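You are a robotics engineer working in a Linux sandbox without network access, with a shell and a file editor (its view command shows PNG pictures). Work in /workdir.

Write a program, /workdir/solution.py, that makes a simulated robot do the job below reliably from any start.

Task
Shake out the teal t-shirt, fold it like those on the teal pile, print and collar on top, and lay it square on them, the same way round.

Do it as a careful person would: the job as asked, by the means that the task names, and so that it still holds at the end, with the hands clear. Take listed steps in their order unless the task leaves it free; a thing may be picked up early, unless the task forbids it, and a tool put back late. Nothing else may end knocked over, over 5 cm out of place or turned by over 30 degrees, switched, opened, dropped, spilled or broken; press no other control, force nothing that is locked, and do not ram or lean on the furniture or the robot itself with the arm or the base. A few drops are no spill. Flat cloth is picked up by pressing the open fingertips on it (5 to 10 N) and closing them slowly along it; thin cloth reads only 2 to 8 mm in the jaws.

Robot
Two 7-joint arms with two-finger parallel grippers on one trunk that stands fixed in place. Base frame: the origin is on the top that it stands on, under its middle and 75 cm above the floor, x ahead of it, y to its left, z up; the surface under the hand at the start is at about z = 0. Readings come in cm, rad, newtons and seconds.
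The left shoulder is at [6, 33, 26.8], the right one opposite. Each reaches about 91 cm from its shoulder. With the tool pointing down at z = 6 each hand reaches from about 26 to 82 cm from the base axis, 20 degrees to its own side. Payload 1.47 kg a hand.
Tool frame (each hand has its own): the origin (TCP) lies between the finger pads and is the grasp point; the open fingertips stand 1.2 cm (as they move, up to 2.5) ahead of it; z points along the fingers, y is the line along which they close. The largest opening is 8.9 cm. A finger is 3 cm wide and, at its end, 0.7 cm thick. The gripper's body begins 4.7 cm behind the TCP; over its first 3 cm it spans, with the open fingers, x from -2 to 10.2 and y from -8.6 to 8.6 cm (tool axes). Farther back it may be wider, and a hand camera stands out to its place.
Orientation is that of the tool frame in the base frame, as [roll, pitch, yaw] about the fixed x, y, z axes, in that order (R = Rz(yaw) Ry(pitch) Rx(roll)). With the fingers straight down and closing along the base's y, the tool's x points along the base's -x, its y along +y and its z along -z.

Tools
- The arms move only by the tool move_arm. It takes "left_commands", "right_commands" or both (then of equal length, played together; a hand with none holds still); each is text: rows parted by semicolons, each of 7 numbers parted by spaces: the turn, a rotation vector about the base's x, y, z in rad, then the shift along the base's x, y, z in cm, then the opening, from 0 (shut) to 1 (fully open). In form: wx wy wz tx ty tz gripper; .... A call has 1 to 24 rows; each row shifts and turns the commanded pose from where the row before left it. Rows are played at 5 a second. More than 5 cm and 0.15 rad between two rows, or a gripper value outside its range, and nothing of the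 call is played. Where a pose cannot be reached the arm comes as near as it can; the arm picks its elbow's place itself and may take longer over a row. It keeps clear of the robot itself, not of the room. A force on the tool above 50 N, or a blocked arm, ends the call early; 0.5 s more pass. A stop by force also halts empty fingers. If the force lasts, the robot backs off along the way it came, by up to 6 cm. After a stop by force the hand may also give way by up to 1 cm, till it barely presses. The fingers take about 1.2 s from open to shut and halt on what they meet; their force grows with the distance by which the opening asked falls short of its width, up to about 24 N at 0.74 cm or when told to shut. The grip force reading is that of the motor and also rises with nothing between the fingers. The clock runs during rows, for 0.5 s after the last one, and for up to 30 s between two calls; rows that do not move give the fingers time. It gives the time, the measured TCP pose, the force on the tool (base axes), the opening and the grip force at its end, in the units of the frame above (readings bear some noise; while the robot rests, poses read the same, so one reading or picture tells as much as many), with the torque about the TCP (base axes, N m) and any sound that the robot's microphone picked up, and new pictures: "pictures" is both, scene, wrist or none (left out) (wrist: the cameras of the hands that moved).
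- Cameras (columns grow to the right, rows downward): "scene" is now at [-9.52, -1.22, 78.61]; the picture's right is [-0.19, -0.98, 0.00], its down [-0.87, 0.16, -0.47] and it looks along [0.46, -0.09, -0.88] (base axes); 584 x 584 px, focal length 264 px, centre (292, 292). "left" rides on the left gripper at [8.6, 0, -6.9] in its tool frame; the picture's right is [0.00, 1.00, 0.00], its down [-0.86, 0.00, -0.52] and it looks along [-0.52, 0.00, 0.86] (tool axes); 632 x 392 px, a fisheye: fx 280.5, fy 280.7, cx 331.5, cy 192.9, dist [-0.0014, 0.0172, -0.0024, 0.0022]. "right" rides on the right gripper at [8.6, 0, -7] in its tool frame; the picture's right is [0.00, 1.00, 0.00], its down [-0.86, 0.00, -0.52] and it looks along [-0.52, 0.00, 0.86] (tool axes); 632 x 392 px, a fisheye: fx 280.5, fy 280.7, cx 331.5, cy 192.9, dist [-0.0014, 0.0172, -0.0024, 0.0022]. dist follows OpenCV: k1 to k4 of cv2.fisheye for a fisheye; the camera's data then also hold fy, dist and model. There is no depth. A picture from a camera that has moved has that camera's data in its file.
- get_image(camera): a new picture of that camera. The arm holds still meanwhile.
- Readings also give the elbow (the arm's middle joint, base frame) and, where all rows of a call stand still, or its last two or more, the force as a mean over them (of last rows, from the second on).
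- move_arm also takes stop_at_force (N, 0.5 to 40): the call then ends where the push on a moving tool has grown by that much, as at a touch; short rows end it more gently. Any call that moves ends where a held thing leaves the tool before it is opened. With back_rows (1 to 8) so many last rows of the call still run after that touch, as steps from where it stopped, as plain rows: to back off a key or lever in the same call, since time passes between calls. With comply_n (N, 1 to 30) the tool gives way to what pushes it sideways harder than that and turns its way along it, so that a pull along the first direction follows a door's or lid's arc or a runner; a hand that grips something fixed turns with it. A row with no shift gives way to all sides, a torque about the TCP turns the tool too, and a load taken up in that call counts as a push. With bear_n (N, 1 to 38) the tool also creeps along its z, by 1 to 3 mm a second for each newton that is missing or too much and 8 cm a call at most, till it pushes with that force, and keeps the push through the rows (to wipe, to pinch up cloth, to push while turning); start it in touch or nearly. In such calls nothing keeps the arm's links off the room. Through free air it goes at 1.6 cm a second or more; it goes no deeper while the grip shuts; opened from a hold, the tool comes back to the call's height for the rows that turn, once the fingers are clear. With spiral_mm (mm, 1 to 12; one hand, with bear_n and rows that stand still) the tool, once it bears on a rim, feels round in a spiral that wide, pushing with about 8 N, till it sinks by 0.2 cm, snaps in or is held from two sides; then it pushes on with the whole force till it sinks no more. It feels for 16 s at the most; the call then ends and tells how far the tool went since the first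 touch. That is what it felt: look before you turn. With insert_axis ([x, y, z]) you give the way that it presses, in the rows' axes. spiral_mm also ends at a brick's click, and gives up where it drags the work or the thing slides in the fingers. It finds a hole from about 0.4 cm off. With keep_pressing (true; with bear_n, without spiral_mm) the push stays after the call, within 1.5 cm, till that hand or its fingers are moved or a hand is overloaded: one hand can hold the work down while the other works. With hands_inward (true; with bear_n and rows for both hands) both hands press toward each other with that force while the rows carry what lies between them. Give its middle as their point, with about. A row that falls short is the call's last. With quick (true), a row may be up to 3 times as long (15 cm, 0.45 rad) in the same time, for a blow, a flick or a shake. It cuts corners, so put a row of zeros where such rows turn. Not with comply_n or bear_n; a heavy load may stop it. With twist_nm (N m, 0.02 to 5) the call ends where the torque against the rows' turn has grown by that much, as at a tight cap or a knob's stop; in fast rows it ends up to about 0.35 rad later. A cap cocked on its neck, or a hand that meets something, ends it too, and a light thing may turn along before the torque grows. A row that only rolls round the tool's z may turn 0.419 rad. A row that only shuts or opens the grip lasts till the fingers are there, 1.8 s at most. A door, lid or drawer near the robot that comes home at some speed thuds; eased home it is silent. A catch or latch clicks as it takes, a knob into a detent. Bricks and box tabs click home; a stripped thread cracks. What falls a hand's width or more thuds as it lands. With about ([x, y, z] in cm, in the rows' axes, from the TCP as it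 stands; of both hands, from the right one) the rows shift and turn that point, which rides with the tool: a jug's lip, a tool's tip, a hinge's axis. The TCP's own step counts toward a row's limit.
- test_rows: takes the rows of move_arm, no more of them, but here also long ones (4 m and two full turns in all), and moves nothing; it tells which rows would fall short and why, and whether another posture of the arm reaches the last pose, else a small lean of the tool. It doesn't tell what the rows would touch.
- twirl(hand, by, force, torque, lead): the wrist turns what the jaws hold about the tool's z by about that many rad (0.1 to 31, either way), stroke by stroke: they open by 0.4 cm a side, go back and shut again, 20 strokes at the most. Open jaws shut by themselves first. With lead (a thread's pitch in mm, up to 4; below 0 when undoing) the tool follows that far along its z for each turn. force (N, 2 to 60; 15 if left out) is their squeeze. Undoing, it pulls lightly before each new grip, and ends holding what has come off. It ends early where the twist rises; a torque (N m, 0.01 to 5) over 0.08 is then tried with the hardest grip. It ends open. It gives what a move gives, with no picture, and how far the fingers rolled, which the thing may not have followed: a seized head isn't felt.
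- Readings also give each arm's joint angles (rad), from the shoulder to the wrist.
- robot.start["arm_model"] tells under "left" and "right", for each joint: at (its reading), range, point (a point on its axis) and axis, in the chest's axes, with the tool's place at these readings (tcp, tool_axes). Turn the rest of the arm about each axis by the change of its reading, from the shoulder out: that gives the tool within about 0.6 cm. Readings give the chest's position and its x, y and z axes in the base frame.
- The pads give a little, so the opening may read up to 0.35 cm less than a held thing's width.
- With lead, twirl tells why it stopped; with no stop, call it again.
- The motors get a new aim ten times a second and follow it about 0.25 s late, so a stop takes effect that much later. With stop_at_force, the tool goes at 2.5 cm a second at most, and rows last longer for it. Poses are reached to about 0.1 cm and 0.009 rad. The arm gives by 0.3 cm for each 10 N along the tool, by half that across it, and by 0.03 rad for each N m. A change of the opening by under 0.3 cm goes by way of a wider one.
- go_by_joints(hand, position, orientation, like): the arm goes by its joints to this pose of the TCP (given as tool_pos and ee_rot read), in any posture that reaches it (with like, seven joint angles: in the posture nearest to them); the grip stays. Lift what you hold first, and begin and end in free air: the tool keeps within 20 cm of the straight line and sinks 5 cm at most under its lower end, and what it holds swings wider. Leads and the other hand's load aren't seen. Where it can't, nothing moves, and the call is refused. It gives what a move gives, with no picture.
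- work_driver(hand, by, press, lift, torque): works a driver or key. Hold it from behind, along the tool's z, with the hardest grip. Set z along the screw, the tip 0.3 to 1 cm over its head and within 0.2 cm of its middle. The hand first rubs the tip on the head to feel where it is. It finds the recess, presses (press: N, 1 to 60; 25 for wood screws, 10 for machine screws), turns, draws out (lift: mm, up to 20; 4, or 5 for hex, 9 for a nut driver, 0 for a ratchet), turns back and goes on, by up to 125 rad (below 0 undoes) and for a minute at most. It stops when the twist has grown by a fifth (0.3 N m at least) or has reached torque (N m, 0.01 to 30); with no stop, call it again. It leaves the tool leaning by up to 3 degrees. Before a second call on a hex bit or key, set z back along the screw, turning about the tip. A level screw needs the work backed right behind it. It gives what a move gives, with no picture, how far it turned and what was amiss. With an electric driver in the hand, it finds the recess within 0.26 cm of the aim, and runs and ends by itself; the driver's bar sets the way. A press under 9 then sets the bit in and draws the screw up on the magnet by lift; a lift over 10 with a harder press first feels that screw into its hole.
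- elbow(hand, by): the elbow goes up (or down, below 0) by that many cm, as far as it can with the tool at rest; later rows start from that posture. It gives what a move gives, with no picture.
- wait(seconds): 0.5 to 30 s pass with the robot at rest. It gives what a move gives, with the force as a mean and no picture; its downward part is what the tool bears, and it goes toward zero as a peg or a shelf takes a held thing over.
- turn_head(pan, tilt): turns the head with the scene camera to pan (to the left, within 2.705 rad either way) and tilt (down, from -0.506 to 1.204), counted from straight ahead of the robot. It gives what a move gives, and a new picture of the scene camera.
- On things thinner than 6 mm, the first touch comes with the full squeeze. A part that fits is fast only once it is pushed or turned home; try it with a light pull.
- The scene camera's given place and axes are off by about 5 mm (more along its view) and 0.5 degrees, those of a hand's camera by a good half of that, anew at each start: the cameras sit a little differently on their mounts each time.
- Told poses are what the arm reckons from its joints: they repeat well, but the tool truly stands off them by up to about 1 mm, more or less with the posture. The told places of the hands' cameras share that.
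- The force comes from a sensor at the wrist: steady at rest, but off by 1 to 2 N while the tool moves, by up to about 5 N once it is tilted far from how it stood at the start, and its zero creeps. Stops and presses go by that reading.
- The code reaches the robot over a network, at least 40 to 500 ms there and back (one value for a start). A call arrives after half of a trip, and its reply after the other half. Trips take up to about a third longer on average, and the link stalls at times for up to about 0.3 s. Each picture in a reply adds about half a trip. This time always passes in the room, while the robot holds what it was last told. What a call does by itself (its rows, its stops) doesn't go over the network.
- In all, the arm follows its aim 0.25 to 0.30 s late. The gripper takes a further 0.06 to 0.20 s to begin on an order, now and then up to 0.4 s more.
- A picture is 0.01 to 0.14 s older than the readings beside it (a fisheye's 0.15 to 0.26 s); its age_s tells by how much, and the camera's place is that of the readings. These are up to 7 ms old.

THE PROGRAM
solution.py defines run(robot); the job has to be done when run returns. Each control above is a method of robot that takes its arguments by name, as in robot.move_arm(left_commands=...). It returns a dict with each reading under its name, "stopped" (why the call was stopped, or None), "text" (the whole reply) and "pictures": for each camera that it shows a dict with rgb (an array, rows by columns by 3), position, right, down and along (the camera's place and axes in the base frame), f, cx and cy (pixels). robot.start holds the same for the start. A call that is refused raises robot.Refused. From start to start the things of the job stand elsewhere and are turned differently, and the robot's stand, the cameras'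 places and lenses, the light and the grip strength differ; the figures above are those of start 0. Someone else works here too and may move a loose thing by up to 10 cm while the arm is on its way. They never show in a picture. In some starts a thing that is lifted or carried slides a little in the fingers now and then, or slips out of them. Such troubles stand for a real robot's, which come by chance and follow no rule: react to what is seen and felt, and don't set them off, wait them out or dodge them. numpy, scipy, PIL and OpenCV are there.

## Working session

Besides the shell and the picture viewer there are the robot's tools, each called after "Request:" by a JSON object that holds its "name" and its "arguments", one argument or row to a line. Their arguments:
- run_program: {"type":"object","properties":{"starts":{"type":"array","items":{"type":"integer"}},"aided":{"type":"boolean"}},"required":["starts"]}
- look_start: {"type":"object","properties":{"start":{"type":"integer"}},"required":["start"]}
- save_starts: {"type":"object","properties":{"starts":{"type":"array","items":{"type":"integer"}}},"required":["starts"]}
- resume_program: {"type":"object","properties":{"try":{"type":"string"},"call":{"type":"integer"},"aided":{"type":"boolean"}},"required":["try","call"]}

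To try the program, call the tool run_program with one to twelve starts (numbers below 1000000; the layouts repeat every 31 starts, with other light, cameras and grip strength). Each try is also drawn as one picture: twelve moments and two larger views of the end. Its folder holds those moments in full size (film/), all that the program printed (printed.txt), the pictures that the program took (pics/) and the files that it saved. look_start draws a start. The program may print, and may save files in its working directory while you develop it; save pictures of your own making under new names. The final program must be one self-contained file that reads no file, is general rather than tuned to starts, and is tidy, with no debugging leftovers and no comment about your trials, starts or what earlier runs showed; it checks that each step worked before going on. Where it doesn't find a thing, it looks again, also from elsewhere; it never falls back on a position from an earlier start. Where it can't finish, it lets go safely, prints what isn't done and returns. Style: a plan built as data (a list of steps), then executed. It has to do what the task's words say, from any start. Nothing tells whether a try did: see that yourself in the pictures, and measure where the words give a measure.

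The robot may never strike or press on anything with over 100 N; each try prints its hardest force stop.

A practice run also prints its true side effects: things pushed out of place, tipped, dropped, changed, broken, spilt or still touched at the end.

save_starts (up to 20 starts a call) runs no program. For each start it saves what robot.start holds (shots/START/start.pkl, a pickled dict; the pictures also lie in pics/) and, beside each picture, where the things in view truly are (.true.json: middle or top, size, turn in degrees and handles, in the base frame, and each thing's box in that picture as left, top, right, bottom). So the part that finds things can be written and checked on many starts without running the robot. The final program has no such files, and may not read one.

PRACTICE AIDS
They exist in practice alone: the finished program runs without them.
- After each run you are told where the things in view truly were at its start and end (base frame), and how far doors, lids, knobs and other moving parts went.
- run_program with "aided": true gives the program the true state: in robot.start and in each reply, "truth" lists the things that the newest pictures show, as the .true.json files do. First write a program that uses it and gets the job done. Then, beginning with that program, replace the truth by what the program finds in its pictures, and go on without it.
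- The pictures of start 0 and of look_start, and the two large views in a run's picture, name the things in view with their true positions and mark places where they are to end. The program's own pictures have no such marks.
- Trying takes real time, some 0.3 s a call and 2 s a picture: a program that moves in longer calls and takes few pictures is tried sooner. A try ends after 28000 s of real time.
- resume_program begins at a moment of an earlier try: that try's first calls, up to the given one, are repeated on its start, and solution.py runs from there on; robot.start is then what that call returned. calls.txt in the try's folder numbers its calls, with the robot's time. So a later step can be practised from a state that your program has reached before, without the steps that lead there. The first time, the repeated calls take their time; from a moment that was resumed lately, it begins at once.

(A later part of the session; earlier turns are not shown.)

View /workdir/runs/013_start1/film.png

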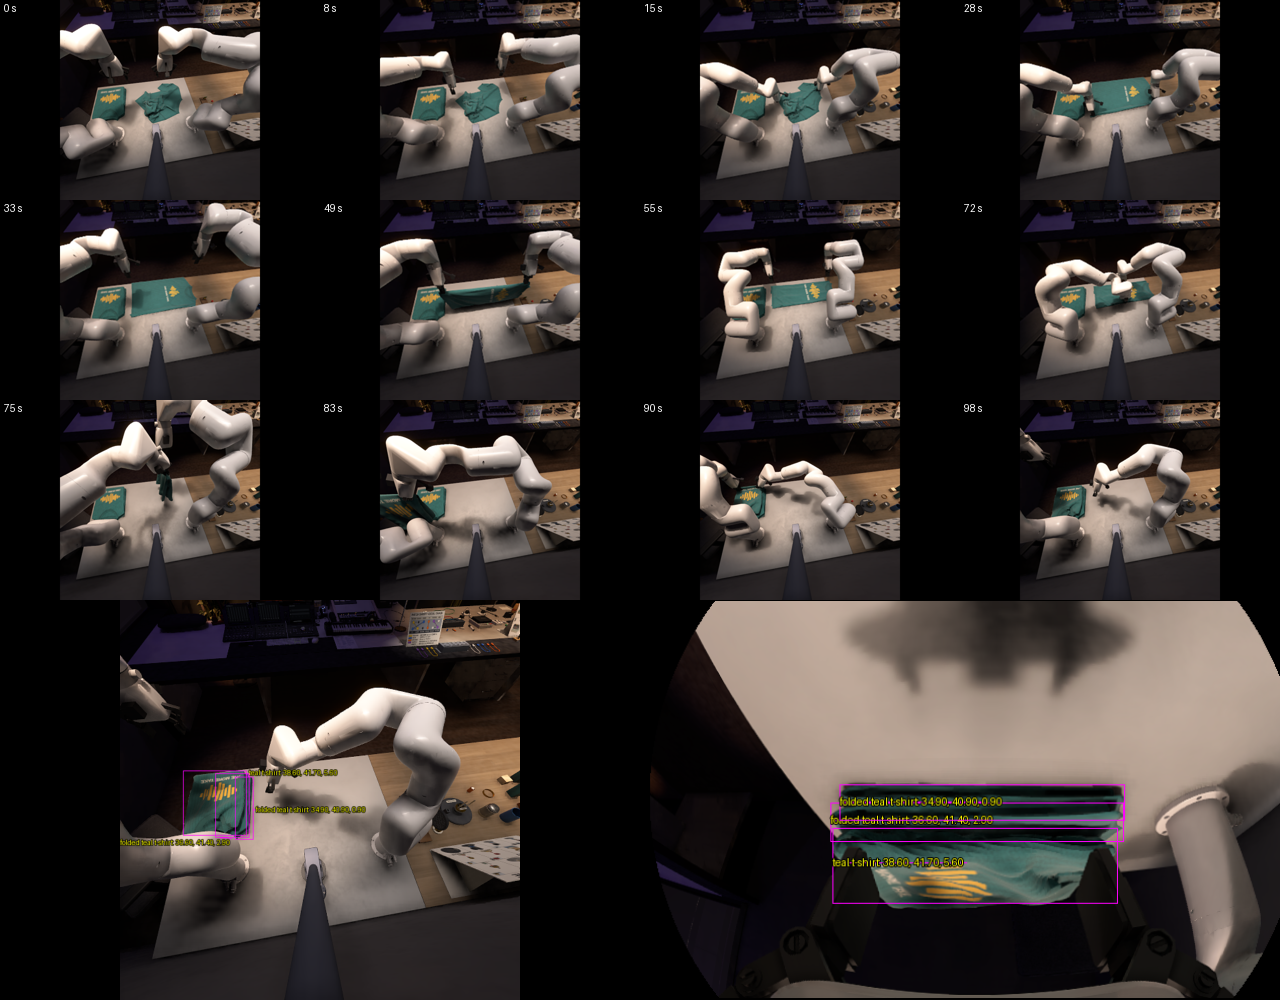

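```bash
cd /workdir; cat dev/src/z_dev.py; for s in 0 1 2 3 4 5 6 7 8 9 10 11; do echo == $s; grep -v -E "^\s*(move_arm|get_image|go_by|truth)" runs/013_start$s/log.txt | cut -c1-200 | head -5; done; cat runs/013_start1/log.txt | cut -c1-260
```

```text
# ================= development wrapper =================
import time as _time, sys as _sys, traceback as _tb, json as _json
_print=print; _LOG=open('log.txt','w')
def print(*a,**k): _print(*a,file=_LOG,flush=True)
np.set_printoptions(precision=1, suppress=True, linewidth=200)
_T={0: [36.6, -14.0, 30.6], 1: [37.5, -11.3, 31.8], 2: [41.3, -20.9, 27.9], 3: [39.8, -23.5, 29.3], 4: [33.5, -31.9, 34.4], 5: [35.1, -17.2, 35.5], 6: [44.4, -13.0, 27.6], 7: [37.9, -26.5, 32.1], 8: [47.5, -46.9, 28.8], 9: [41.5, -33.6, 25.4], 10: [37.6, -10.8, 33.8], 11: [41.5, -33.6, 30.9], 12: [35.1, -17.5, 35.0], 13: [35.4, -16.8, 35.2], 14: [36.2, -14.8, 33.9], 15: [41.8, -19.8, 26.1], 16: [37.5, -11.2, 30.8], 17: [35.6, -16.2, 35.6], 18: [34.4, -18.8, 35.2], 19: [42.0, -19.3, 31.5], 20: [37.1, -12.3, 31.2], 21: [33.4, -20.4, 35.6], 22: [41.1, -21.2, 30.7], 23: [37.2, -12.0, 35.4], 24: [37.1, -12.8, 36.0], 25: [35.7, -16.1, 31.9], 26: [44.0, -14.4, 27.1], 27: [37.2, -12.2, 34.0], 28: [41.5, -20.4, 26.8], 29: [43.6, -15.7, 27.2], 30: [35.8, -16.0, 32.1]}
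class _Proxy:
    def __init__(s,r): s._r=r; s.start=r.start; s.Refused=r.Refused; s.t0=_time.time(); s.n=0; s.hook=None
    def __getattr__(s,name):
        f=getattr(s._r,name)
        def call(**kw):
            fr=_sys._getframe(); names=[]
            while fr: names.append(fr.f_code.co_name); fr=fr.f_back
            tag=next((n for n in names if n in _STEPS),'?')
            if s.hook: s.hook(tag,name,kw)
            try: L=f(**kw)
            except s.Refused as e: print('REFUSED',tag,name,e); raise
            s.n+=1
            if name=='get_image': print(f'#{s.n} {tag} look',kw['camera']); return L
            print(f"#{s.n} [{L['time_s']:.1f}/{_time.time()-s.t0:.0f}] {tag} {name if name!='move_arm' else 'pinch' if 'bear_n' in kw else ''}:",*[f"{h[0]}{np.array(L[h+'_tool_pos'])} w{L[h+'_width']:.2f} F{np.array(L[h+'_force'])} e{np.round(L[h+'_elbow']).astype(int)} q7 {L[h+'_joint angles'][6]:.1f}" for h in HANDS],'STOP '+str(L['stopped']) if L.get('stopped') else '')
            for t in L.get('truth') or []:
                if t['name']=='teal t-shirt': print('   truth',_json.dumps({k:v for k,v in t.items() if k not in('name','box')}))
            return L
        return call
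_STEPS={st.do.__name__ for st in PLAN}|{'back_off'}
_run=run
def _variant(S,proxy): pass
def run(robot):
    S=min(_T,key=lambda s:sum(abs(a-b) for a,b in zip(_T[s],robot.start['right_tool_pos'])))
    p=_Proxy(robot); print('layout',S); _variant(S,p)
    try: _run(p)
    except Exception: print(_tb.format_exc()); raise
_mp=measure_pile
def measure_pile(pic): r=_mp(pic); print('pile',np.round(r.fold,2).tolist(),round(heading(r.along),2)); return r
_fs=find_strip
def find_strip(o):
    r=_fs(o); print('strip collar',r.collar,'dir %.1f L %.1f'%(heading(r.along),r.length),*['%d:%.1f/%.1f'%(s,*[(e-r.collar)@perp(r.along) for e in r.edges(s)]) for s in (8,20,35,50,63)]); return r
== 0
layout 0
variant (25.8, 5.5, 0.85, 10, 10)
#1 survey look scene
#2 [3.4/5] take_by_side go_by_joints: l[31.9 15.3 19.9] w8.88 F[-0.2  0.  -0.4] e[ 2 34 56] q7 -1.1 r[ 36.6 -14.   30.5] w8.88 F[-0.1  0.   0. ] e[  3 -41  55] q7 -2.4 
#3 [8.9/14] take_by_side go_by_joints: l[32.  15.3 20. ] w8.88 F[ 0.2  0.  -0.3] e[ 2 34 56] q7 -1.1 r[ 39.  -26.6  24. ] w8.88 F[0.  0.  0.1] e[ -3 -31  55] q7 1.6 
== 1
layout 1
variant (24.3, 5.5, 0.85, 10, 10)
#1 survey look scene
#2 [2.8/5] take_by_side go_by_joints: l[35.9 13.9 20. ] w8.87 F[-1.2  0.2  0.3] e[ 6 33 57] q7 -1.1 r[ 37.5 -11.3  31.8] w8.87 F[0.1 0.  0.1] e[  4 -37  56] q7 -2.5 
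#3 [8.3/12] take_by_side go_by_joints: l[36.  13.9 20. ] w8.87 F[-1.1  0.3  0.1] e[ 6 33 57] q7 -1.1 r[ 47.2 -27.3  24. ] w8.87 F[0. 0. 0.] e[  6 -33  57] q7 1.7 
== 2
layout 2
variant (22.8, 5.5, 0.85, 10, 10)
#1 survey look scene
#2 [2.4/5] take_by_side go_by_joints: l[35.2 18.5 19.9] w8.88 F[0.  0.3 0.5] e[ 4 34 57] q7 -1.2 r[ 41.3 -20.9  27.9] w8.88 F[-0.2 -0.3  0. ] e[  7 -47  53] q7 -2.4 
#3 [7.8/12] take_by_side go_by_joints: l[35.2 18.5 19.9] w8.88 F[0.  0.2 0. ] e[ 4 34 56] q7 -1.2 r[ 41.2 -23.8  24. ] w8.88 F[-0.2  0.   0. ] e[  0 -32  56] q7 1.8 
== 3
layout 3
variant (25.8, 4.4, 0.85, 10, 10)
#1 survey look scene
#2 [3.2/7] take_by_side go_by_joints: l[38.   9.9 20. ] w8.88 F[-0.1 -0.2 -0.3] e[ 9 31 56] q7 -1.1 r[ 39.8 -23.5  29.3] w8.88 F[-0.1  0.   0. ] e[  6 -49  52] q7 -2.4 
#3 [8.6/14] take_by_side go_by_joints: l[38.   9.9 20. ] w8.88 F[-0.1 -0.2 -0.2] e[ 9 31 56] q7 -1.1 r[ 47.  -32.7  24. ] w8.88 F[0.1 0.1 0.1] e[  5 -32  56] q7 1.6 
== 4
layout 4
variant (24.3, 4.4, 0.85, 10, 10)
#1 survey look scene
#2 [2.8/6] take_by_side go_by_joints: l[37.5  5.7 20. ] w8.90 F[-0.7 -0.3  0.1] e[11 30 56] q7 -1.0 r[ 33.5 -31.9  34.4] w8.90 F[0.1 0.  0. ] e[  0 -54  47] q7 -2.5 
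#3 [7.9/13] take_by_side go_by_joints: l[37.5  5.7 20. ] w8.90 F[-0.1  0.   0.3] e[11 30 56] q7 -1.0 r[ 40.5 -36.2  24. ] w8.90 F[ 0.2  0.  -0.1] e[ -1 -29  55] q7 1.4 
== 5
layout 5
variant (22.8, 4.4, 0.85, 10, 10)
#1 survey look scene
#2 [2.8/5] take_by_side go_by_joints: l[32.  14.6 20. ] w8.87 F[ 0.5 -0.4  0.3] e[ 3 34 56] q7 -1.1 r[ 35.1 -17.2  35.5] w8.87 F[ 0.2 -0.1  0. ] e[  3 -44  54] q7 -2.4 
#3 [8.2/12] take_by_side go_by_joints: l[32.  14.6 20. ] w8.87 F[ 0.9 -0.5  0.3] e[ 3 34 56] q7 -1.1 r[ 39.9 -27.1  24. ] w8.87 F[ 0.2 -0.1  0.2] e[ -2 -31  55] q7 1.6 
== 6
layout 6
variant (24.3, 3.2, 0.85, 10, 10)
#1 survey look scene
#2 [2.8/5] take_by_side go_by_joints: l[32.3 15.9 20. ] w8.89 F[-0.1 -0.1 -0.6] e[ 2 34 56] q7 -1.1 r[ 44.4 -13.   27.6] w8.89 F[ 0.1  0.1 -0.3] e[  7 -34  57] q7 -2.6 
#3 [8.3/13] take_by_side go_by_joints: l[32.3 15.9 20. ] w8.89 F[-0.1 -0.1 -0.3] e[ 2 34 56] q7 -1.1 r[ 39.  -25.9  24. ] w8.89 F[ 0.3 -0.1  0. ] e[ -3 -30  55] q7 1.6 
== 7
layout 7
variant (22.8, 3.2, 0.85, 10, 10)
#1 survey look scene
#2 [2.9/5] take_by_side go_by_joints: l[39.9  8.  20. ] w8.88 F[ 0.1 -0.1  0. ] e[12 30 56] q7 -1.1 r[ 37.9 -26.5  32.1] w8.88 F[-0.1  0.   0. ] e[  4 -51  50] q7 -2.4 
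#3 [8.2/13] take_by_side go_by_joints: l[39.9  8.  20. ] w8.88 F[ 0.2 -0.2 -0.1] e[12 30 56] q7 -1.1 r[ 49.7 -33.9  24. ] w8.88 F[ 0.   0.  -0.2] e[  8 -33  57] q7 1.5 
== 8
layout 8
variant (24.3, 4.4, 1.0, 14, 10)
#1 survey look scene
#2 [3.0/5] take_by_side go_by_joints: l[38.1  6.1 20. ] w8.88 F[-0.2  0.  -0.6] e[11 30 56] q7 -1.0 r[ 47.5 -46.9  28.8] w8.88 F[-0.3  0.  -0.2] e[  8 -30  56] q7 2.7 
#3 [5.3/7] take_by_side go_by_joints: l[38.1  6.1 20. ] w8.88 F[ 0.  -0.2 -0.4] e[11 30 56] q7 -1.0 r[ 46.8 -34.9  24. ] w8.88 F[ 0.1  0.  -0.1] e[  5 -32  56] q7 1.5 
== 9
layout 9
variant (24.3, 5.5, 1.0, 14, 10)
#1 survey look scene
#2 [3.0/5] take_by_side go_by_joints: l[32.   5.6 20. ] w8.88 F[0.2 0.1 0.1] e[ 8 32 56] q7 -0.9 r[ 41.5 -33.6  25.4] w8.88 F[ 0.   0.  -0.4] e[  2 -19  52] q7 2.7 
#3 [5.4/8] take_by_side go_by_joints: l[32.   5.6 20. ] w8.88 F[ 0.1 -0.1 -0.2] e[ 8 32 56] q7 -0.9 r[ 40.9 -35.9  24. ] w8.88 F[ 0.3 -0.2  0.1] e[ -1 -29  56] q7 1.4 
== 10
layout 10
variant (24.3, 5.0, 0.75, 7, 10)
#1 survey look scene
#2 [2.6/4] take_by_side go_by_joints: l[37.6 14.7 20. ] w8.89 F[ 0.2 -0.4 -0.2] e[ 7 33 56] q7 -1.1 r[ 37.6 -10.8  33.8] w8.89 F[-0.1  0.1  0.2] e[  4 -37  56] q7 -2.5 
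#3 [8.1/13] take_by_side go_by_joints: l[37.6 14.7 20. ] w8.89 F[ 0.3  0.  -0.2] e[ 7 33 57] q7 -1.1 r[ 45.2 -27.6  24. ] w8.89 F[-0.2 -0.2 -0.4] e[  4 -33  57] q7 1.7 
== 11
layout 11
variant (24.3, 4.4, 0.85, 10, 28)
#1 survey look scene
#2 [3.0/6] take_by_side go_by_joints: l[35.1  8.2 20. ] w8.87 F[ 0.1  0.1 -0.2] e[ 8 32 56] q7 -1.0 r[ 41.5 -33.6  30.9] w8.87 F[ 0.  -0.1 -0.1] e[  2 -19  53] q7 2.7 
#3 [5.2/9] take_by_side go_by_joints: l[35.1  8.2 20. ] w8.87 F[-0.1  0.1  0. ] e[ 8 32 56] q7 -1.0 r[ 44.2 -32.8  24. ] w8.87 F[0. 0. 0.] e[  2 -32  56] q7 1.6 
layout 1
variant (24.3, 5.5, 0.85, 10, 10)
#1 survey look scene
#2 [2.8/5] take_by_side go_by_joints: l[35.9 13.9 20. ] w8.87 F[-1.2  0.2  0.3] e[ 6 33 57] q7 -1.1 r[ 37.5 -11.3  31.8] w8.87 F[0.1 0.  0.1] e[  4 -37  56] q7 -2.5 
   truth {"centre": [29.8, -4.7, 2.1], "corners": [[51.4, -26.7, 0.5], [36.4, 17.8, 0.2], [10.8, 2.1, 0.2], [30.2, -30.9, 0.2]], "top_z": 11.7, "own_corners": [[22.7, -0.7, 0.2], [36.4, 17.8, 0.2], [49.2, -19.3, 1.8], [14.8, 5.4, 0.3]], "lies_open": 0.4, "neck
#3 [8.3/12] take_by_side go_by_joints: l[36.  13.9 20. ] w8.87 F[-1.1  0.3  0.1] e[ 6 33 57] q7 -1.1 r[ 47.2 -27.3  24. ] w8.87 F[0. 0. 0.] e[  6 -33  57] q7 1.7 
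   truth {"centre": [29.8, -4.7, 2.1], "corners": [[51.4, -26.7, 0.5], [36.4, 17.8, 0.2], [10.8, 2.1, 0.2], [30.2, -30.9, 0.2]], "top_z": 11.7, "own_corners": [[22.7, -0.7, 0.2], [36.4, 17.8, 0.2], [49.2, -19.3, 1.8], [14.8, 5.4, 0.3]], "lies_open": 0.4, "neck
#4 take_by_side look right
#5 take_by_side look left
#6 [10.9/29] take_by_side : l[35.7 13.8  3.5] w4.00 F[ 0.   0.2 -0.1] e[11 30 56] q7 -1.1 r[ 42.  -28.6   3.4] w3.97 F[0.2 0.2 0.2] e[ 13 -32  56] q7 1.8 
   truth {"centre": [29.8, -4.7, 2.1], "corners": [[51.4, -26.7, 0.5], [36.4, 17.8, 0.2], [10.8, 2.1, 0.2], [30.2, -30.9, 0.2]], "top_z": 11.7, "own_corners": [[22.7, -0.7, 0.2], [36.4, 17.8, 0.2], [49.2, -19.3, 1.8], [14.8, 5.4, 0.3]], "lies_open": 0.4, "neck
#7 take_by_side look left
#8 take_by_side look right
#9 [14.6/131] take_by_side pinch: l[35.8 13.7  2.7] w0.20 F[-0.7 -0.4  6.5] e[12 29 56] q7 -1.1 r[ 42.3 -28.5   2.8] w0.35 F[0.  0.7 6.3] e[ 14 -32  55] q7 1.7 
   truth {"centre": [30.1, -4.7, 2.1], "corners": [[51.8, -24.4, 1.4], [36.4, 17.0, 1.2], [10.7, 1.8, 0.3], [32.4, -31.2, 0.2]], "top_z": 11.5, "own_corners": [[22.7, -0.7, 0.2], [36.4, 17.0, 1.2], [50.8, -19.1, 2.1], [14.6, 5.5, 0.2]], "lies_open": 0.4, "neck
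#10 [19.8/290] shake_out : l[67.8 18.6 51.6] w0.20 F[ 4.1 -2.1 -0.7] e[13 31 56] q7 -1.2 r[ 67.7 -39.4  51.7] w0.35 F[ 0.8  1.3 -0.9] e[ 11 -34  56] q7 1.4 
   truth {"centre": [68.1, -15.4, 28.8], "corners": [[68.9, -46.7, 27.3], [70.3, 21.6, 49.2], [63.7, 18.1, 8.3], [68.9, -46.7, 27.3]], "top_z": 50.9, "own_corners": [[64.4, 18.3, 5.8], [69.2, 21.9, 49.9], [71.8, -31.4, 35.6], [62.2, -35.0, -1.8]], "lies_open":
#11 [22.7/361] shake_out : l[68.  18.6 39.9] w0.20 F[ 4.1 -2.3 -2. ] e[12 31 56] q7 -1.1 r[ 68.  -39.4  39.9] w0.35 F[ 0.7  1.3 -1.9] e[ 11 -34  56] q7 1.3 
   truth {"centre": [69.9, -15.4, 16.5], "corners": [[70.8, -46.9, 15.1], [70.6, 21.6, 37.4], [69.5, 21.9, 38.1], [70.8, -46.9, 15.1]], "top_z": 39.0, "own_corners": [[69.1, 18.5, -6.6], [69.5, 21.9, 38.1], [72.6, -32.0, 23.1], [67.3, -35.3, -14.6]], "lies_ope
#12 [27.8/505] spread : l[21.1 18.6  5.2] w0.20 F[-1.9  0.4 -0.1] e[10 31 56] q7 -1.3 r[ 25.2 -39.3   5.1] w0.35 F[ 0.2  0.  -0.2] e[ 12 -34  56] q7 1.5 
   truth {"centre": [40.9, -14.3, -0.2], "corners": [[60.5, -40.3, -0.1], [61.8, 21.4, -1.4], [18.3, 21.3, 3.4], [22.5, -41.4, 1.8]], "top_z": 4.4, "own_corners": [[60.9, 21.2, -2.5], [19.3, 21.3, 4.4], [36.8, -30.2, 0.9], [61.9, -33.3, -13.2]], "lies_open": 0
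#13 [29.3/536] spread : l[21.  18.7  5. ] w4.00 F[-2.4  1.   0.4] e[10 31 56] q7 -1.3 r[ 25.  -39.5   5.1] w3.97 F[-0.1 -0.4 -0.3] e[ 12 -34  56] q7 1.5 
   truth {"centre": [40.8, -14.3, -0.4], "corners": [[60.5, -40.3, -0.1], [61.8, 21.4, -1.5], [18.8, 21.0, 1.2], [20.6, -41.5, 0.5]], "top_z": 2.2, "own_corners": [[60.9, 21.2, -2.5], [22.1, 22.5, 1.4], [36.9, -30.2, 1.0], [62.0, -33.4, -13.2]], "lies_open": 0
#14 [30.6/557] spread : l[24.  18.6 11. ] w4.00 F[-2.1  0.9 -0.2] e[ 8 32 56] q7 -1.3 r[ 28.1 -39.3  11. ] w3.97 F[-0.2 -0.1 -0.3] e[ 10 -34  56] q7 1.5 
   truth {"centre": [40.8, -14.3, -0.4], "corners": [[60.5, -40.3, -0.1], [61.8, 21.4, -1.5], [18.8, 21.0, 1.2], [20.6, -41.5, 0.5]], "top_z": 2.2, "own_corners": [[60.9, 21.2, -2.5], [21.8, 22.4, 1.4], [36.9, -30.2, 1.0], [62.0, -33.4, -13.2]], "lies_open": 0
#15 [32.9/561] take_by_fold_line : l[44.1 15.6 29.9] w4.00 F[ 0.2 -0.3 -0.1] e[ 5 32 56] q7 -1.2 r[ 44.  -36.4  37. ] w3.97 F[ 0.1 -0.1  0. ] e[  2 -34  56] q7 1.5 
   truth {"centre": [40.8, -14.3, -0.4], "corners": [[60.5, -40.3, -0.1], [61.8, 21.4, -1.5], [18.7, 21.0, 1.1], [20.6, -41.5, 0.5]], "top_z": 2.2, "own_corners": [[60.9, 21.2, -2.5], [21.8, 22.4, 1.4], [36.9, -30.2, 1.0], [62.0, -33.4, -13.2]], "lies_open": 0
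#16 take_by_fold_line look right
#17 take_by_fold_line look left
#18 [36.1/574] take_by_fold_line : l[52.6 18.   3.4] w4.00 F[ 0.5 -0.2 -0.1] e[21 30 52] q7 -1.2 r[ 48.9 -40.6   3.4] w3.97 F[0.  0.1 0. ] e[ 18 -34  54] q7 1.3 
   truth {"centre": [40.8, -14.3, -0.4], "corners": [[60.5, -40.3, -0.1], [61.8, 21.4, -1.5], [18.7, 21.0, 1.1], [20.6, -41.5, 0.5]], "top_z": 2.2, "own_corners": [[60.9, 21.2, -2.5], [21.8, 22.4, 1.4], [36.9, -30.2, 1.0], [62.0, -33.4, -13.2]], "lies_open": 0
#19 take_by_fold_line look left
#20 take_by_fold_line look right
#21 [42.9/751] take_by_fold_line pinch: l[52.9 18.   2.8] w0.41 F[-0.1  0.   7.1] e[22 29 52] q7 -1.2 r[ 49.3 -40.5   2.8] w0.43 F[0.6 0.7 5.6] e[ 19 -34  54] q7 1.3 
   truth {"centre": [41.4, -14.3, -0.3], "corners": [[60.3, -39.9, 0.1], [60.9, 21.6, 0.9], [20.9, 21.5, 1.3], [21.9, -42.0, 0.9]], "top_z": 2.5, "own_corners": [[60.7, 21.6, -0.4], [24.0, 22.8, 1.5], [37.4, -30.1, 1.0], [62.3, -34.0, -12.0]], "lies_open": 0.7
#22 [46.3/862] fold_sides : l[49.4 19.  53.6] w0.41 F[ 2.  -1.7 -0.6] e[ 6 32 57] q7 -1.2 r[ 49.4 -41.7  53.6] w0.43 F[ 0.2  1.2 -0.6] e[  4 -34  57] q7 1.4 
   truth {"centre": [50.5, -15.1, 34.1], "corners": [[51.6, -48.1, 32.5], [52.3, 22.3, 45.1], [49.5, 21.9, 52.4], [47.5, -46.2, 47.8]], "top_z": 52.5, "own_corners": [[50.9, 22.1, 43.4], [49.6, 20.2, 15.1], [47.6, -32.5, 5.8], [52.8, -32.2, 29.1]], "lies_open"
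#23 [49.4/941] fold_sides : l[28.3 19.  30.6] w0.35 F[-1.5 -0.3 -0.3] e[ 0 33 56] q7 -1.2 r[ 29.  -41.8  29. ] w0.41 F[-0.1  0.6 -0.5] e[ -1 -34  56] q7 1.4 
   truth {"centre": [29.6, -14.8, 12.3], "corners": [[45.5, -33.8, 0.2], [38.5, 20.1, 1.3], [25.9, 21.5, 26.0], [26.0, -46.9, 23.8]], "top_z": 29.8, "own_corners": [[28.3, 22.3, 20.4], [35.4, 20.8, 0.2], [46.9, -31.9, 0.1], [28.8, -31.9, 4.7]], "lies_open": 0.
#24 [52.9/1040] fold_sides : l[54.3 19.1  4.4] w0.35 F[-2.3  0.3  0. ] e[31 29 42] q7 -1.4 r[ 53.5 -41.8   4.5] w0.41 F[-0.3  0.1 -0.3] e[ 30 -34  44] q7 1.4 
   truth {"centre": [40.9, -14.8, 0.9], "corners": [[52.7, -45.1, 3.1], [53.6, 22.1, 2.3], [27.6, 20.0, 1.5], [29.3, -45.2, 1.3]], "top_z": 3.8, "own_corners": [[46.1, 22.3, 0.7], [37.0, 20.9, 0.2], [48.0, -31.6, 0.1], [31.6, -31.4, 0.5]], "lies_open": 0.49, "
#25 [54.3/1075] fold_sides : l[54.3 19.   4.6] w2.67 F[-2.   0.9  0.1] e[31 29 42] q7 -1.3 r[ 53.6 -41.8   4.6] w2.61 F[-0.2 -0.4  0. ] e[ 30 -34  44] q7 1.4 
   truth {"centre": [40.9, -14.7, 0.7], "corners": [[53.2, -44.6, 0.9], [54.2, 21.7, 1.8], [27.5, 20.0, 1.5], [29.3, -45.2, 1.3]], "top_z": 3.2, "own_corners": [[45.9, 22.2, 0.5], [36.9, 20.9, 0.2], [48.1, -31.5, 0.1], [31.6, -31.4, 0.5]], "lies_open": 0.5, "n
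#26 [55.5/1097] fold_sides : l[57.3 19.   8.9] w2.67 F[-2.3  1.1 -0.5] e[32 28 41] q7 -1.3 r[ 56.5 -41.7   8.9] w2.61 F[-0.3 -0.3 -0.3] e[ 31 -34  42] q7 1.4 
   truth {"centre": [40.9, -14.7, 0.7], "corners": [[53.2, -44.6, 0.9], [54.5, 21.8, 1.3], [27.5, 20.0, 1.5], [29.3, -45.2, 1.3]], "top_z": 2.7, "own_corners": [[45.9, 22.2, 0.5], [36.9, 20.9, 0.2], [48.1, -31.5, 0.1], [31.6, -31.4, 0.5]], "lies_open": 0.5, "n
#27 [59.8/1104] take_by_half_line : l[45.  40.5 38.1] w8.87 F[ 0.6 -0.2 -0.2] e[ 4 33 56] q7 -0.2 r[ 49.  -11.4  36.1] w8.84 F[-0.1 -0.1  0.1] e[ 11 -30  56] q7 0.4 
   truth {"centre": [40.9, -14.7, 0.7], "corners": [[53.2, -44.6, 0.9], [54.5, 21.8, 1.3], [27.5, 20.0, 1.5], [29.3, -45.2, 1.3]], "top_z": 2.7, "own_corners": [[45.9, 22.2, 0.5], [36.9, 20.9, 0.2], [48.1, -31.5, 0.1], [31.6, -31.4, 0.5]], "lies_open": 0.5, "n
#28 take_by_half_line look left
pile [54.32, 41.64] 0.93
#29 take_by_half_line look right
strip collar [ 41.  -47.5] dir 89.4 L 68.4 8:-11.9/12.8 20:-11.9/13.8 35:-12.1/13.9 50:-12.6/14.1 63:-12.8/14.3
#30 [64.9/1132] take_by_half_line : l[ 32.4 -12.    3.8] w7.57 F[ 1.2 -0.6  0. ] e[22 22 50] q7 1.6 r[ 48.4 -12.2   3.7] w7.57 F[ 0.1 -0.3  0.1] e[ 22 -28  52] q7 0.3 
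   truth {"centre": [40.9, -14.7, 0.7], "corners": [[53.2, -44.6, 0.9], [54.5, 21.8, 1.3], [27.5, 20.0, 1.5], [29.3, -45.2, 1.3]], "top_z": 2.7, "own_corners": [[45.9, 22.2, 0.5], [36.9, 20.9, 0.2], [48.1, -31.5, 0.1], [31.6, -31.4, 0.5]], "lies_open": 0.5, "n
#31 take_by_half_line look left
#32 take_by_half_line look right
#33 [71.8/1335] take_by_half_line pinch: l[ 32.9 -12.3   3.1] w0.75 F[ 1.7  0.1 10.2] e[22 22 49] q7 1.6 r[ 48.5 -12.1   3.1] w0.75 F[-1.4 -1.1 11.1] e[ 22 -27  51] q7 0.3 
   truth {"centre": [41.1, -14.1, 0.8], "corners": [[53.9, -41.1, 1.0], [53.7, 18.9, 1.4], [26.9, 16.4, 1.5], [30.1, -42.1, 1.4]], "top_z": 3.8, "own_corners": [[45.2, 19.0, 0.5], [36.3, 17.6, 0.2], [48.7, -28.3, 0.1], [32.1, -28.3, 0.5]], "lies_open": 0.45, "
#34 [75.2/1436] halve : l[ 29.2 -10.4  41.5] w0.72 F[ 2.9  1.4 -1.2] e[-5 30 54] q7 0.6 r[ 45.3 -12.2  41.9] w0.72 F[-1.1 -0.3 -0.6] e[ 13 -30  56] q7 0.4 
   truth {"centre": [37.4, -12.2, 25.6], "corners": [[49.7, -15.9, 10.2], [49.6, -6.7, 11.2], [24.9, -10.2, 39.3], [25.9, -18.1, 10.3]], "top_z": 42.3, "own_corners": [[45.5, -11.5, 7.0], [35.7, -11.0, 8.8], [36.8, -10.5, 17.4], [29.5, -13.3, 20.9]], "lies_ope
#35 [76.8/1468] halve elbow: l[ 29.2 -10.4  41.4] w0.72 F[ 3.  1. -1.] e[ 1 35 56] q7 0.9 r[ 45.3 -12.2  41.9] w0.72 F[-1.1 -0.1 -0.5] e[ 13 -30  56] q7 0.4 
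   truth {"centre": [37.4, -12.3, 25.6], "corners": [[49.6, -16.4, 10.2], [49.9, -6.9, 11.2], [24.9, -10.2, 39.3], [26.0, -18.4, 10.3]], "top_z": 42.3, "own_corners": [[45.6, -11.7, 7.0], [35.8, -11.4, 8.8], [36.8, -10.7, 17.4], [29.6, -13.4, 20.9]], "lies_ope
#36 [79.9/1553] lay_on_pile : l[29.3 24.1 43.5] w0.72 F[-0.2  1.7 -0.9] e[-1 46 53] q7 -0.5 r[37.8 10.7 43.9] w0.72 F[-0.2  0.2 -0.5] e[ 14 -25  54] q7 1.7 
   truth {"centre": [32.7, 17.0, 27.7], "corners": [[44.0, 12.2, 15.8], [26.5, 27.6, 42.5], [21.4, 23.8, 14.2], [36.0, 5.5, 12.2]], "top_z": 44.4, "own_corners": [[37.8, 11.7, 8.8], [33.2, 19.1, 10.9], [33.9, 18.3, 19.6], [27.5, 22.1, 22.8]], "lies_open": 0.07
#37 [82.9/1627] lay_on_pile : l[20.7 49.3 41.8] w0.72 F[-2.2 -1.7 -0.8] e[ 0 53 47] q7 -1.2 r[19.3 32.  41.9] w0.67 F[ 0.3  3.2 -0.6] e[ 11 -22  54] q7 2.8 
   truth {"centre": [17.8, 41.5, 26.1], "corners": [[21.0, 28.9, 37.3], [20.5, 53.6, 40.9], [10.4, 51.7, 11.5], [16.1, 30.2, 31.9]], "top_z": 43.0, "own_corners": [[17.2, 38.2, 7.4], [17.5, 42.2, 9.3], [18.1, 41.3, 18.0], [15.7, 47.3, 21.0]], "lies_open": 0.07
#38 [85.0/1681] lay_on_pile elbow: l[20.8 49.2 41.9] w0.72 F[-1.9 -1.4 -0.7] e[ 1 35 56] q7 -2.1 r[19.3 32.  41.9] w0.67 F[ 0.   2.5 -0.7] e[ 11 -22  54] q7 2.8 
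   truth {"centre": [18.5, 41.5, 26.1], "corners": [[23.5, 32.3, 12.2], [20.6, 53.6, 40.9], [12.5, 52.3, 11.3], [17.0, 29.8, 33.0]], "top_z": 43.0, "own_corners": [[19.2, 38.0, 7.3], [19.4, 42.3, 9.3], [19.4, 41.3, 17.9], [16.9, 47.3, 20.9]], "lies_open": 0.07
#39 [89.7/1822] lay_on_pile : l[51.  49.9  9. ] w0.72 F[-0.4 -2.8  0.2] e[20 36 53] q7 -2.2 r[51.1 32.2  8.8] w0.67 F[-1.   3.1  0.7] e[ 27 -15  37] q7 2.0 
   truth {"centre": [38.5, 41.7, 5.8], "corners": [[52.0, 29.6, 6.9], [51.8, 54.1, 6.8], [21.7, 54.0, 5.0], [22.8, 30.7, 5.5]], "top_z": 9.9, "own_corners": [[22.0, 36.7, 4.1], [26.0, 42.6, 4.3], [31.8, 42.3, 6.1], [31.8, 48.0, 5.8]], "lies_open": 0.22, "neck"
#40 [91.3/1856] lay_on_pile : l[51.4 49.8  9.3] w2.73 F[ 0.4  0.6 -0.1] e[20 36 53] q7 -2.2 r[51.6 32.   8.5] w2.67 F[ 0.  -0.1  0.3] e[ 28 -15  37] q7 2.0 
   truth {"centre": [38.5, 41.7, 5.6], "corners": [[52.6, 29.6, 6.6], [52.4, 53.7, 8.0], [21.6, 54.0, 4.9], [22.8, 30.7, 5.4]], "top_z": 9.1, "own_corners": [[22.0, 36.7, 4.1], [26.0, 42.6, 4.2], [31.7, 42.3, 6.1], [31.7, 48.0, 5.7]], "lies_open": 0.24, "neck"
#41 [92.6/1876] lay_on_pile : l[52.1 50.8 16.2] w2.73 F[0.3 0.6 0. ] e[19 36 54] q7 -2.1 r[50.2 27.1 14.6] w2.67 F[ 0.  -0.5  0.2] e[ 26 -19  44] q7 2.0 
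   truth {"centre": [38.6, 41.7, 5.6], "corners": [[53.3, 29.6, 6.2], [53.4, 53.9, 6.9], [21.6, 54.0, 4.9], [22.8, 30.7, 5.4]], "top_z": 9.1, "own_corners": [[22.0, 36.8, 4.1], [26.0, 42.6, 4.2], [31.7, 42.3, 6.1], [31.7, 48.0, 5.7]], "lies_open": 0.24, "neck"
#42 [96.3/1883] inspect : l[45.  41.4 40. ] w8.87 F[ 0.1 -0.1  0. ] e[ 4 34 57] q7 -0.2 r[44.   6.4 26.1] w8.87 F[0.3 0.  0. ] e[ 16 -25  54] q7 2.3 
   truth {"centre": [38.6, 41.7, 5.6], "corners": [[53.3, 29.6, 6.2], [53.4, 53.9, 6.9], [21.6, 54.0, 4.9], [22.8, 30.7, 5.4]], "top_z": 9.1, "own_corners": [[22.0, 36.8, 4.1], [26.0, 42.6, 4.2], [31.7, 42.3, 6.1], [31.7, 48.0, 5.7]], "lies_open": 0.24, "neck"
#43 inspect look left
#44 [98.2/1887] inspect : l[45.  41.4 40. ] w8.87 F[ 0.5 -0.3  0.2] e[ 4 34 56] q7 -0.2 r[38.  14.4 15. ] w8.87 F[-0.1  0.   0.1] e[ 15 -25  54] q7 2.2 
   truth {"centre": [38.6, 41.7, 5.6], "corners": [[53.3, 29.6, 6.2], [53.4, 53.9, 6.9], [21.6, 54.0, 4.9], [22.8, 30.7, 5.4]], "top_z": 9.1, "own_corners": [[22.0, 36.8, 4.1], [26.0, 42.6, 4.2], [31.7, 42.3, 6.1], [31.7, 48.0, 5.7]], "lies_open": 0.24, "neck"
#45 inspect look right
The shirt lies folded on the pile.
```

```bash
cd /workdir; for s in 0 1 2 3 4 5 6 7 8 9 10 11; do echo == $s; grep -E "^(variant|pile|strip|Could|Not done|The shirt|REFUSED|Traceback)|STOP" runs/013_start$s/log.txt | cut -c1-250; grep "pinch:" runs/013_start$s/log.txt | sed -E 's/.*\] ([a-z_]+) pinch: l[^w]*(w[0-9.]+).* r\[[^w]*(w[0-9.]+).*/\1 \2 \3/'; grep -E "lay_on_pile :" runs/013_start$s/log.txt | sed -E 's/.*\] ([a-z_]+) : l[^w]*(w[0-9.]+).* r\[[^w]*(w[0-9.]+).*/\2 \3/' | head -3 | tr '\n' ';' ; echo; grep truth runs/013_start$s/log.txt | tail -1 | cut -c1-420; done; grep -n "def topview" -A22 dev/lib.py
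```

```text
== 0
variant (25.8, 5.5, 0.85, 10, 10)
pile [53.83, 41.93] 0.69
strip collar [ 40.7 -46.2] dir 89.4 L 68.4 8:-12.9/13.1 20:-12.8/13.5 35:-13.1/13.9 50:-13.3/13.7 63:-13.3/13.8
The shirt lies folded on the pile.
take_by_side w0.32 w0.41
take_by_fold_line w0.43 w0.36
take_by_half_line w0.76 w0.69
w0.71 w0.64;w0.71 w0.64;w0.71 w0.64;
   truth {"centre": [38.3, 42.1, 5.7], "corners": [[52.1, 28.6, 6.1], [52.9, 55.0, 7.1], [20.7, 52.7, 5.4], [22.8, 29.6, 4.5]], "top_z": 9.3, "own_corners": [[25.3, 32.0, 4.1], [24.5, 45.2, 4.2], [30.0, 45.1, 5.9], [31.5, 47.7, 7.0]], "lies_open": 0.26, "neck": [21.5, 40.8, 4.5]}
== 1
variant (24.3, 5.5, 0.85, 10, 10)
pile [54.32, 41.64] 0.93
strip collar [ 41.  -47.5] dir 89.4 L 68.4 8:-11.9/12.8 20:-11.9/13.8 35:-12.1/13.9 50:-12.6/14.1 63:-12.8/14.3
The shirt lies folded on the pile.
take_by_side w0.20 w0.35
take_by_fold_line w0.41 w0.43
take_by_half_line w0.75 w0.75
w0.72 w0.72;w0.72 w0.67;w0.72 w0.67;
   truth {"centre": [38.6, 41.7, 5.6], "corners": [[53.3, 29.6, 6.2], [53.4, 53.9, 6.9], [21.6, 54.0, 4.9], [22.8, 30.7, 5.4]], "top_z": 9.1, "own_corners": [[22.0, 36.8, 4.1], [26.0, 42.6, 4.2], [31.7, 42.3, 6.1], [31.7, 48.0, 5.7]], "lies_open": 0.24, "neck": [22.6, 41.5, 4.1]}
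== 2
variant (22.8, 5.5, 0.85, 10, 10)
pile [54.3, 41.94] 0.98
strip collar [ 41.8 -45.3] dir 89.5 L 68.7 8:-10.5/12.7 20:-10.3/14.1 35:-10.6/14.6 50:-10.8/14.3 63:-11.2/14.1
The shirt lies folded on the pile.
take_by_side w0.28 w0.40
take_by_fold_line w0.44 w0.36
take_by_half_line w0.76 w0.80
w0.68 w0.76;w0.68 w0.76;w0.68 w0.76;
   truth {"centre": [38.2, 42.0, 5.8], "corners": [[52.4, 29.4, 5.8], [53.2, 54.0, 6.2], [20.6, 51.4, 5.3], [22.3, 28.0, 4.0]], "top_z": 8.8, "own_corners": [[25.1, 38.4, 4.1], [26.8, 44.9, 4.2], [28.0, 39.4, 5.6], [31.0, 47.7, 7.6]], "lies_open": 0.26, "neck": [20.9, 38.3, 4.5]}
== 3
variant (25.8, 4.4, 0.85, 10, 10)
pile [54.78, 37.24] 1.01
strip collar [ 41.9 -51.2] dir 89.2 L 69.6 8:-11.9/14.6 20:-11.4/14.9 35:-11.5/14.9 50:-11.5/15.0 63:-11.5/14.5
The shirt lies folded on the pile.
take_by_side w0.28 w0.48
take_by_fold_line w0.40 w0.40
take_by_half_line w0.80 w0.84
inspect w5.32 w8.88
inspect w5.32 w8.88
w0.72 w0.76;w0.72 w0.76;w2.60 w2.68;
   truth {"centre": [39.7, 37.0, 5.3], "corners": [[54.5, 24.2, 6.2], [54.9, 49.4, 4.9], [21.3, 47.0, 6.1], [24.7, 22.3, 5.3]], "top_z": 8.0, "own_corners": [[23.1, 31.5, 4.1], [26.5, 41.4, 5.1], [33.2, 37.6, 4.4], [32.3, 42.7, 6.9]], "lies_open": 0.27, "neck": [22.4, 34.9, 4.1]}
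== 4
variant (24.3, 4.4, 0.85, 10, 10)
pile [54.28, 32.09] 1.22
strip collar [ 41.6 -55.1] dir 89.9 L 69.1 8:-11.9/13.0 20:-11.6/14.1 35:-11.9/14.5 50:-12.1/14.6 63:-12.5/14.3
The shirt lies folded on the pile.
take_by_side w0.29 w0.38
take_by_fold_line w0.32 w0.35
take_by_half_line w0.80 w0.77
inspect w5.38 w8.90
inspect w5.38 w8.90
w0.70 w0.67;w0.67 w0.70;w2.69 w2.72;
   truth {"centre": [38.7, 32.2, 5.4], "corners": [[54.2, 19.9, 6.7], [54.0, 44.6, 6.4], [21.3, 43.8, 5.0], [24.6, 16.9, 6.1]], "top_z": 8.2, "own_corners": [[25.6, 18.7, 4.1], [26.5, 37.2, 4.3], [29.7, 31.3, 5.4], [30.7, 37.3, 7.7]], "lies_open": 0.29, "neck": [21.0, 30.9, 4.1]}
== 5
variant (22.8, 4.4, 0.85, 10, 10)
#12 [24.1/437] spread : l[66.6 18.7 22.3] w0.00 F[-0.8  0.3 -6.3] e[19 30 53] q7 -1.2 r[ 66.6 -39.5  22.3] w0.36 F[-0.3 -1.3 -6.5] e[ 18 -34  54] q7 1.4 STOP stopped in row 7 (left hand): the held thing left the tool; the commanded pose is now the me
Could not spread it: the left hand is empty.
Could not find the shirt and the pile: no teal t-shirt in view.
Not done: find the shirt and the pile; take the shirt by a shoulder and a hem corner; shake it out; spread it; take it by its far fold line; fold its sides under; take it across its middle; fold it in half; lay it on the pile; inspect.
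take_by_side w0.15 w0.36

   truth {"centre": [71.4, -39.6, -72.8], "corners": [[101.4, -44.3, -74.8], [48.9, -30.3, -74.6], [47.5, -35.4, -73.8], [92.8, -51.2, -74.6]], "top_z": -66.8, "own_corners": [[48.6, -31.3, -74.8], [63.1, -39.0, -74.9], [84.5, -45.9, -74.9], [55.1, -46.8, -72.6]], "lies_open": 0.26, "neck": [84.6, -50.5, -74.8]}
== 6
variant (24.3, 3.2, 0.85, 10, 10)
pile [54.71, 41.71] 0.79
strip collar [ 41.3 -47.5] dir 89.6 L 69.4 8:-12.2/12.7 20:-11.8/13.5 35:-12.0/13.8 50:-12.4/13.8 63:-12.5/13.5
The shirt lies folded on the pile.
take_by_side w0.24 w0.35
take_by_fold_line w0.45 w0.45
take_by_half_line w0.80 w0.66
w0.77 w0.66;w0.77 w0.63;w0.73 w0.63;
   truth {"centre": [39.0, 42.2, 5.5], "corners": [[53.9, 29.4, 6.0], [53.8, 54.6, 5.9], [22.9, 55.0, 5.2], [24.1, 27.0, 4.2]], "top_z": 8.6, "own_corners": [[24.4, 33.8, 4.1], [26.5, 47.5, 4.3], [29.2, 41.7, 4.9], [30.7, 45.6, 6.2]], "lies_open": 0.28, "neck": [21.6, 41.1, 4.1]}
== 7
variant (22.8, 3.2, 0.85, 10, 10)
pile [54.13, 37.07] 1.05
strip collar [ 41.7 -50.1] dir 89.3 L 68.4 8:-10.8/13.2 20:-10.8/14.0 35:-11.2/14.4 50:-11.8/14.5 63:-11.8/14.8
The shirt lies folded on the pile.
take_by_side w0.28 w0.53
take_by_fold_line w0.44 w0.44
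take_by_half_line w0.69 w0.81
w0.64 w0.64;w0.64 w0.64;w0.64 w0.64;
   truth {"centre": [37.8, 37.0, 5.4], "corners": [[53.2, 24.0, 5.9], [54.1, 49.1, 6.6], [20.9, 49.9, 5.6], [22.8, 22.4, 4.4]], "top_z": 8.4, "own_corners": [[24.3, 28.5, 4.9], [25.7, 42.4, 4.2], [29.0, 35.5, 5.4], [28.3, 41.7, 6.2]], "lies_open": 0.28, "neck": [19.9, 36.8, 4.1]}
== 8
variant (24.3, 4.4, 1.0, 14, 10)
pile [54.26, 31.79] 0.64
strip collar [ 42.  -56.1] dir 89.3 L 68.0 8:-11.9/12.8 20:-11.9/13.6 35:-12.0/13.8 50:-12.3/14.0 63:-12.2/13.3
Could not take it across its middle: the shirt no longer lies where it was seen.
pile [54.21, 31.77] 0.62
strip collar [ 42.1 -56.1] dir 89.3 L 68.1 8:-11.8/12.8 20:-11.8/13.7 35:-11.9/13.9 50:-12.2/14.0 63:-12.1/13.4
Could not take it across its middle: the shirt no longer lies where it was seen.
pile [54.17, 31.77] 0.54
strip collar [ 41.9 -56.1] dir 89.3 L 68.1 8:-11.9/12.7 20:-11.9/13.6 35:-12.0/13.8 50:-12.3/14.0 63:-12.2/13.3
Could not take it across its middle: the shirt no longer lies where it was seen.
Not done: take it across its middle; fold it in half; lay it on the pile; inspect.
take_by_side w0.28 w0.52
take_by_fold_line w0.52 w0.48

   truth {"centre": [41.0, -23.7, 0.8], "corners": [[53.3, -53.6, 1.0], [54.5, 12.9, 0.6], [29.6, 12.4, 0.2], [30.8, -54.6, 0.9]], "top_z": 2.3, "own_corners": [[47.5, 13.1, 0.9], [36.7, 11.1, 0.2], [46.4, -39.5, 0.1], [32.2, -40.8, 0.5]], "lies_open": 0.5, "neck": [41.1, -54.6, 0.2]}
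== 9
variant (24.3, 5.5, 1.0, 14, 10)
pile [54.49, 32.21] 1.11
strip collar [ 41.8 -56.7] dir 90.1 L 68.5 8:-11.9/12.0 20:-12.0/13.5 35:-12.0/13.8 50:-12.0/13.1 63:-11.9/12.8
Could not take it across its middle: the shirt no longer lies where it was seen.
pile [54.45, 32.16] 1.07
strip collar [ 41.8 -56.7] dir 90.1 L 68.5 8:-11.9/12.0 20:-12.0/13.5 35:-12.2/13.8 50:-12.0/13.1 63:-11.9/12.7
Could not take it across its middle: the shirt no longer lies where it was seen.
pile [54.45, 32.05] 0.86
strip collar [ 41.8 -56.7] dir 90.1 L 68.6 8:-11.9/12.0 20:-12.0/13.5 35:-12.0/13.8 50:-12.0/13.1 63:-11.9/12.8
Could not take it across its middle: the shirt no longer lies where it was seen.
Not done: take it across its middle; fold it in half; lay it on the pile; inspect.
take_by_side w0.23 w0.37
take_by_fold_line w0.39 w0.37

   truth {"centre": [39.4, -24.3, 1.1], "corners": [[53.0, -53.3, 1.2], [53.4, 12.8, 0.2], [28.8, 8.9, 1.7], [31.9, -55.1, 1.6]], "top_z": 3.8, "own_corners": [[42.4, 11.7, 0.2], [36.6, 10.1, 0.2], [46.6, -39.3, 0.1], [32.7, -40.7, 0.6]], "lies_open": 0.48, "neck": [41.0, -54.6, 0.2]}
== 10
variant (24.3, 5.0, 0.75, 7, 10)
pile [54.49, 41.79] 1.39
strip collar [ 41.3 -46. ] dir 89.8 L 68.2 8:-11.9/13.3 20:-11.7/13.9 35:-12.0/14.1 50:-12.2/13.9 63:-12.1/13.9
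The shirt lies folded on the pile.
take_by_side w0.21 w0.39
take_by_fold_line w0.39 w0.44
take_by_half_line w0.73 w0.88
w0.68 w0.75;w0.68 w0.75;w0.68 w0.75;
   truth {"centre": [38.4, 41.7, 5.5], "corners": [[53.4, 28.9, 5.3], [53.0, 54.2, 7.1], [20.9, 54.0, 5.3], [22.7, 27.9, 4.7]], "top_z": 8.3, "own_corners": [[22.8, 35.0, 4.4], [25.0, 45.9, 4.3], [29.2, 41.0, 5.3], [30.4, 45.2, 6.3]], "lies_open": 0.27, "neck": [21.3, 40.7, 4.1]}
== 11
variant (24.3, 4.4, 0.85, 10, 28)
pile [54.45, 32.08] 0.2
strip collar [ 41.9 -56.2] dir 89.5 L 68.3 8:-11.6/13.8 20:-11.3/14.5 35:-11.7/14.9 50:-11.7/14.7 63:-11.8/14.2
The shirt lies folded on the pile.
take_by_side w0.25 w0.47
take_by_fold_line w0.36 w0.36
take_by_half_line w0.72 w0.68
w0.68 w0.65;w0.68 w0.65;w2.68 w2.64;
   truth {"centre": [38.5, 32.4, 5.5], "corners": [[53.2, 19.4, 6.3], [53.6, 45.0, 6.3], [19.9, 43.0, 5.6], [22.5, 19.1, 5.0]], "top_z": 8.5, "own_corners": [[25.8, 25.7, 4.1], [26.6, 34.8, 4.2], [29.4, 29.7, 4.8], [30.9, 37.6, 7.8]], "lies_open": 0.26, "neck": [21.4, 30.9, 4.1]}
35:def topview(pic,z=0.,box=(-5,70,-65,65),res=6.,grid=False):
36-    x0,x1,y0,y1=box
37-    xs=x1-(np.arange(int((x1-x0)*res))+.5)/res; ys=y1-(np.arange(int((y1-y0)*res))+.5)/res
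38-    X,Y=np.meshgrid(xs,ys,indexing='ij')
39-    uv=project(pic,np.stack([X,Y,np.full_like(X,z)],-1)).astype(np.float32)
40-    im=cv2.remap(pic['rgb'],uv[...,0],uv[...,1],cv2.INTER_CUBIC)
41-    if grid:
42-        ov=im.copy()
43-        for x in range(int(math.ceil(x0/10))*10,int(x1)+1,10):
44-            r=int((x1-x)*res); cv2.line(ov,(0,r),(im.shape[1],r),(255,255,0),1); cv2.putText(im,str(x),(2,r-2),0,.4,(255,255,0),1);cv2.putText(ov,str(x),(2,r-2),0,.4,(255,255,0),1)
45-        for y in range(int(math.ceil(y0/10))*10,int(y1)+1,10):
46-            c=int((y1-y)*res); cv2.line(ov,(c,0),(c,im.shape[0]),(255,255,0),1); cv2.putText(im,str(y),(c+2,10),0,.4,(255,255,0),1);cv2.putText(ov,str(y),(c+2,10),0,.4,(255,255,0),1)
47-        im=cv2.addWeighted(im,.75,ov,.25,0)
48-    return im
49-class Trouble(Exception): pass
50-SHOULDER={'left':np.array([6.,33.]),'right':np.array([6.,-33.])}
51-def P(xy,z,yaw,lean=(0,0),grip=0.):
52-    """lean: horizontal vector (deg) toward which the fingers point"""
53-    return np.array([xy[0],xy[1],z,yaw,lean[0],lean[1],grip],float)
54-def rot_of(p): return Rot.from_rotvec(np.radians([p[5],-p[4],0]))*Rot.from_euler('z',p[3],degrees=True)*DOWN
55-def but(p,dx=0,dy=0,dz=0,z=None,grip=None,yaw=None,lean=None,xy=None):
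56-    p=p.copy()
57-    if xy is not None: p[:2]=xy
```

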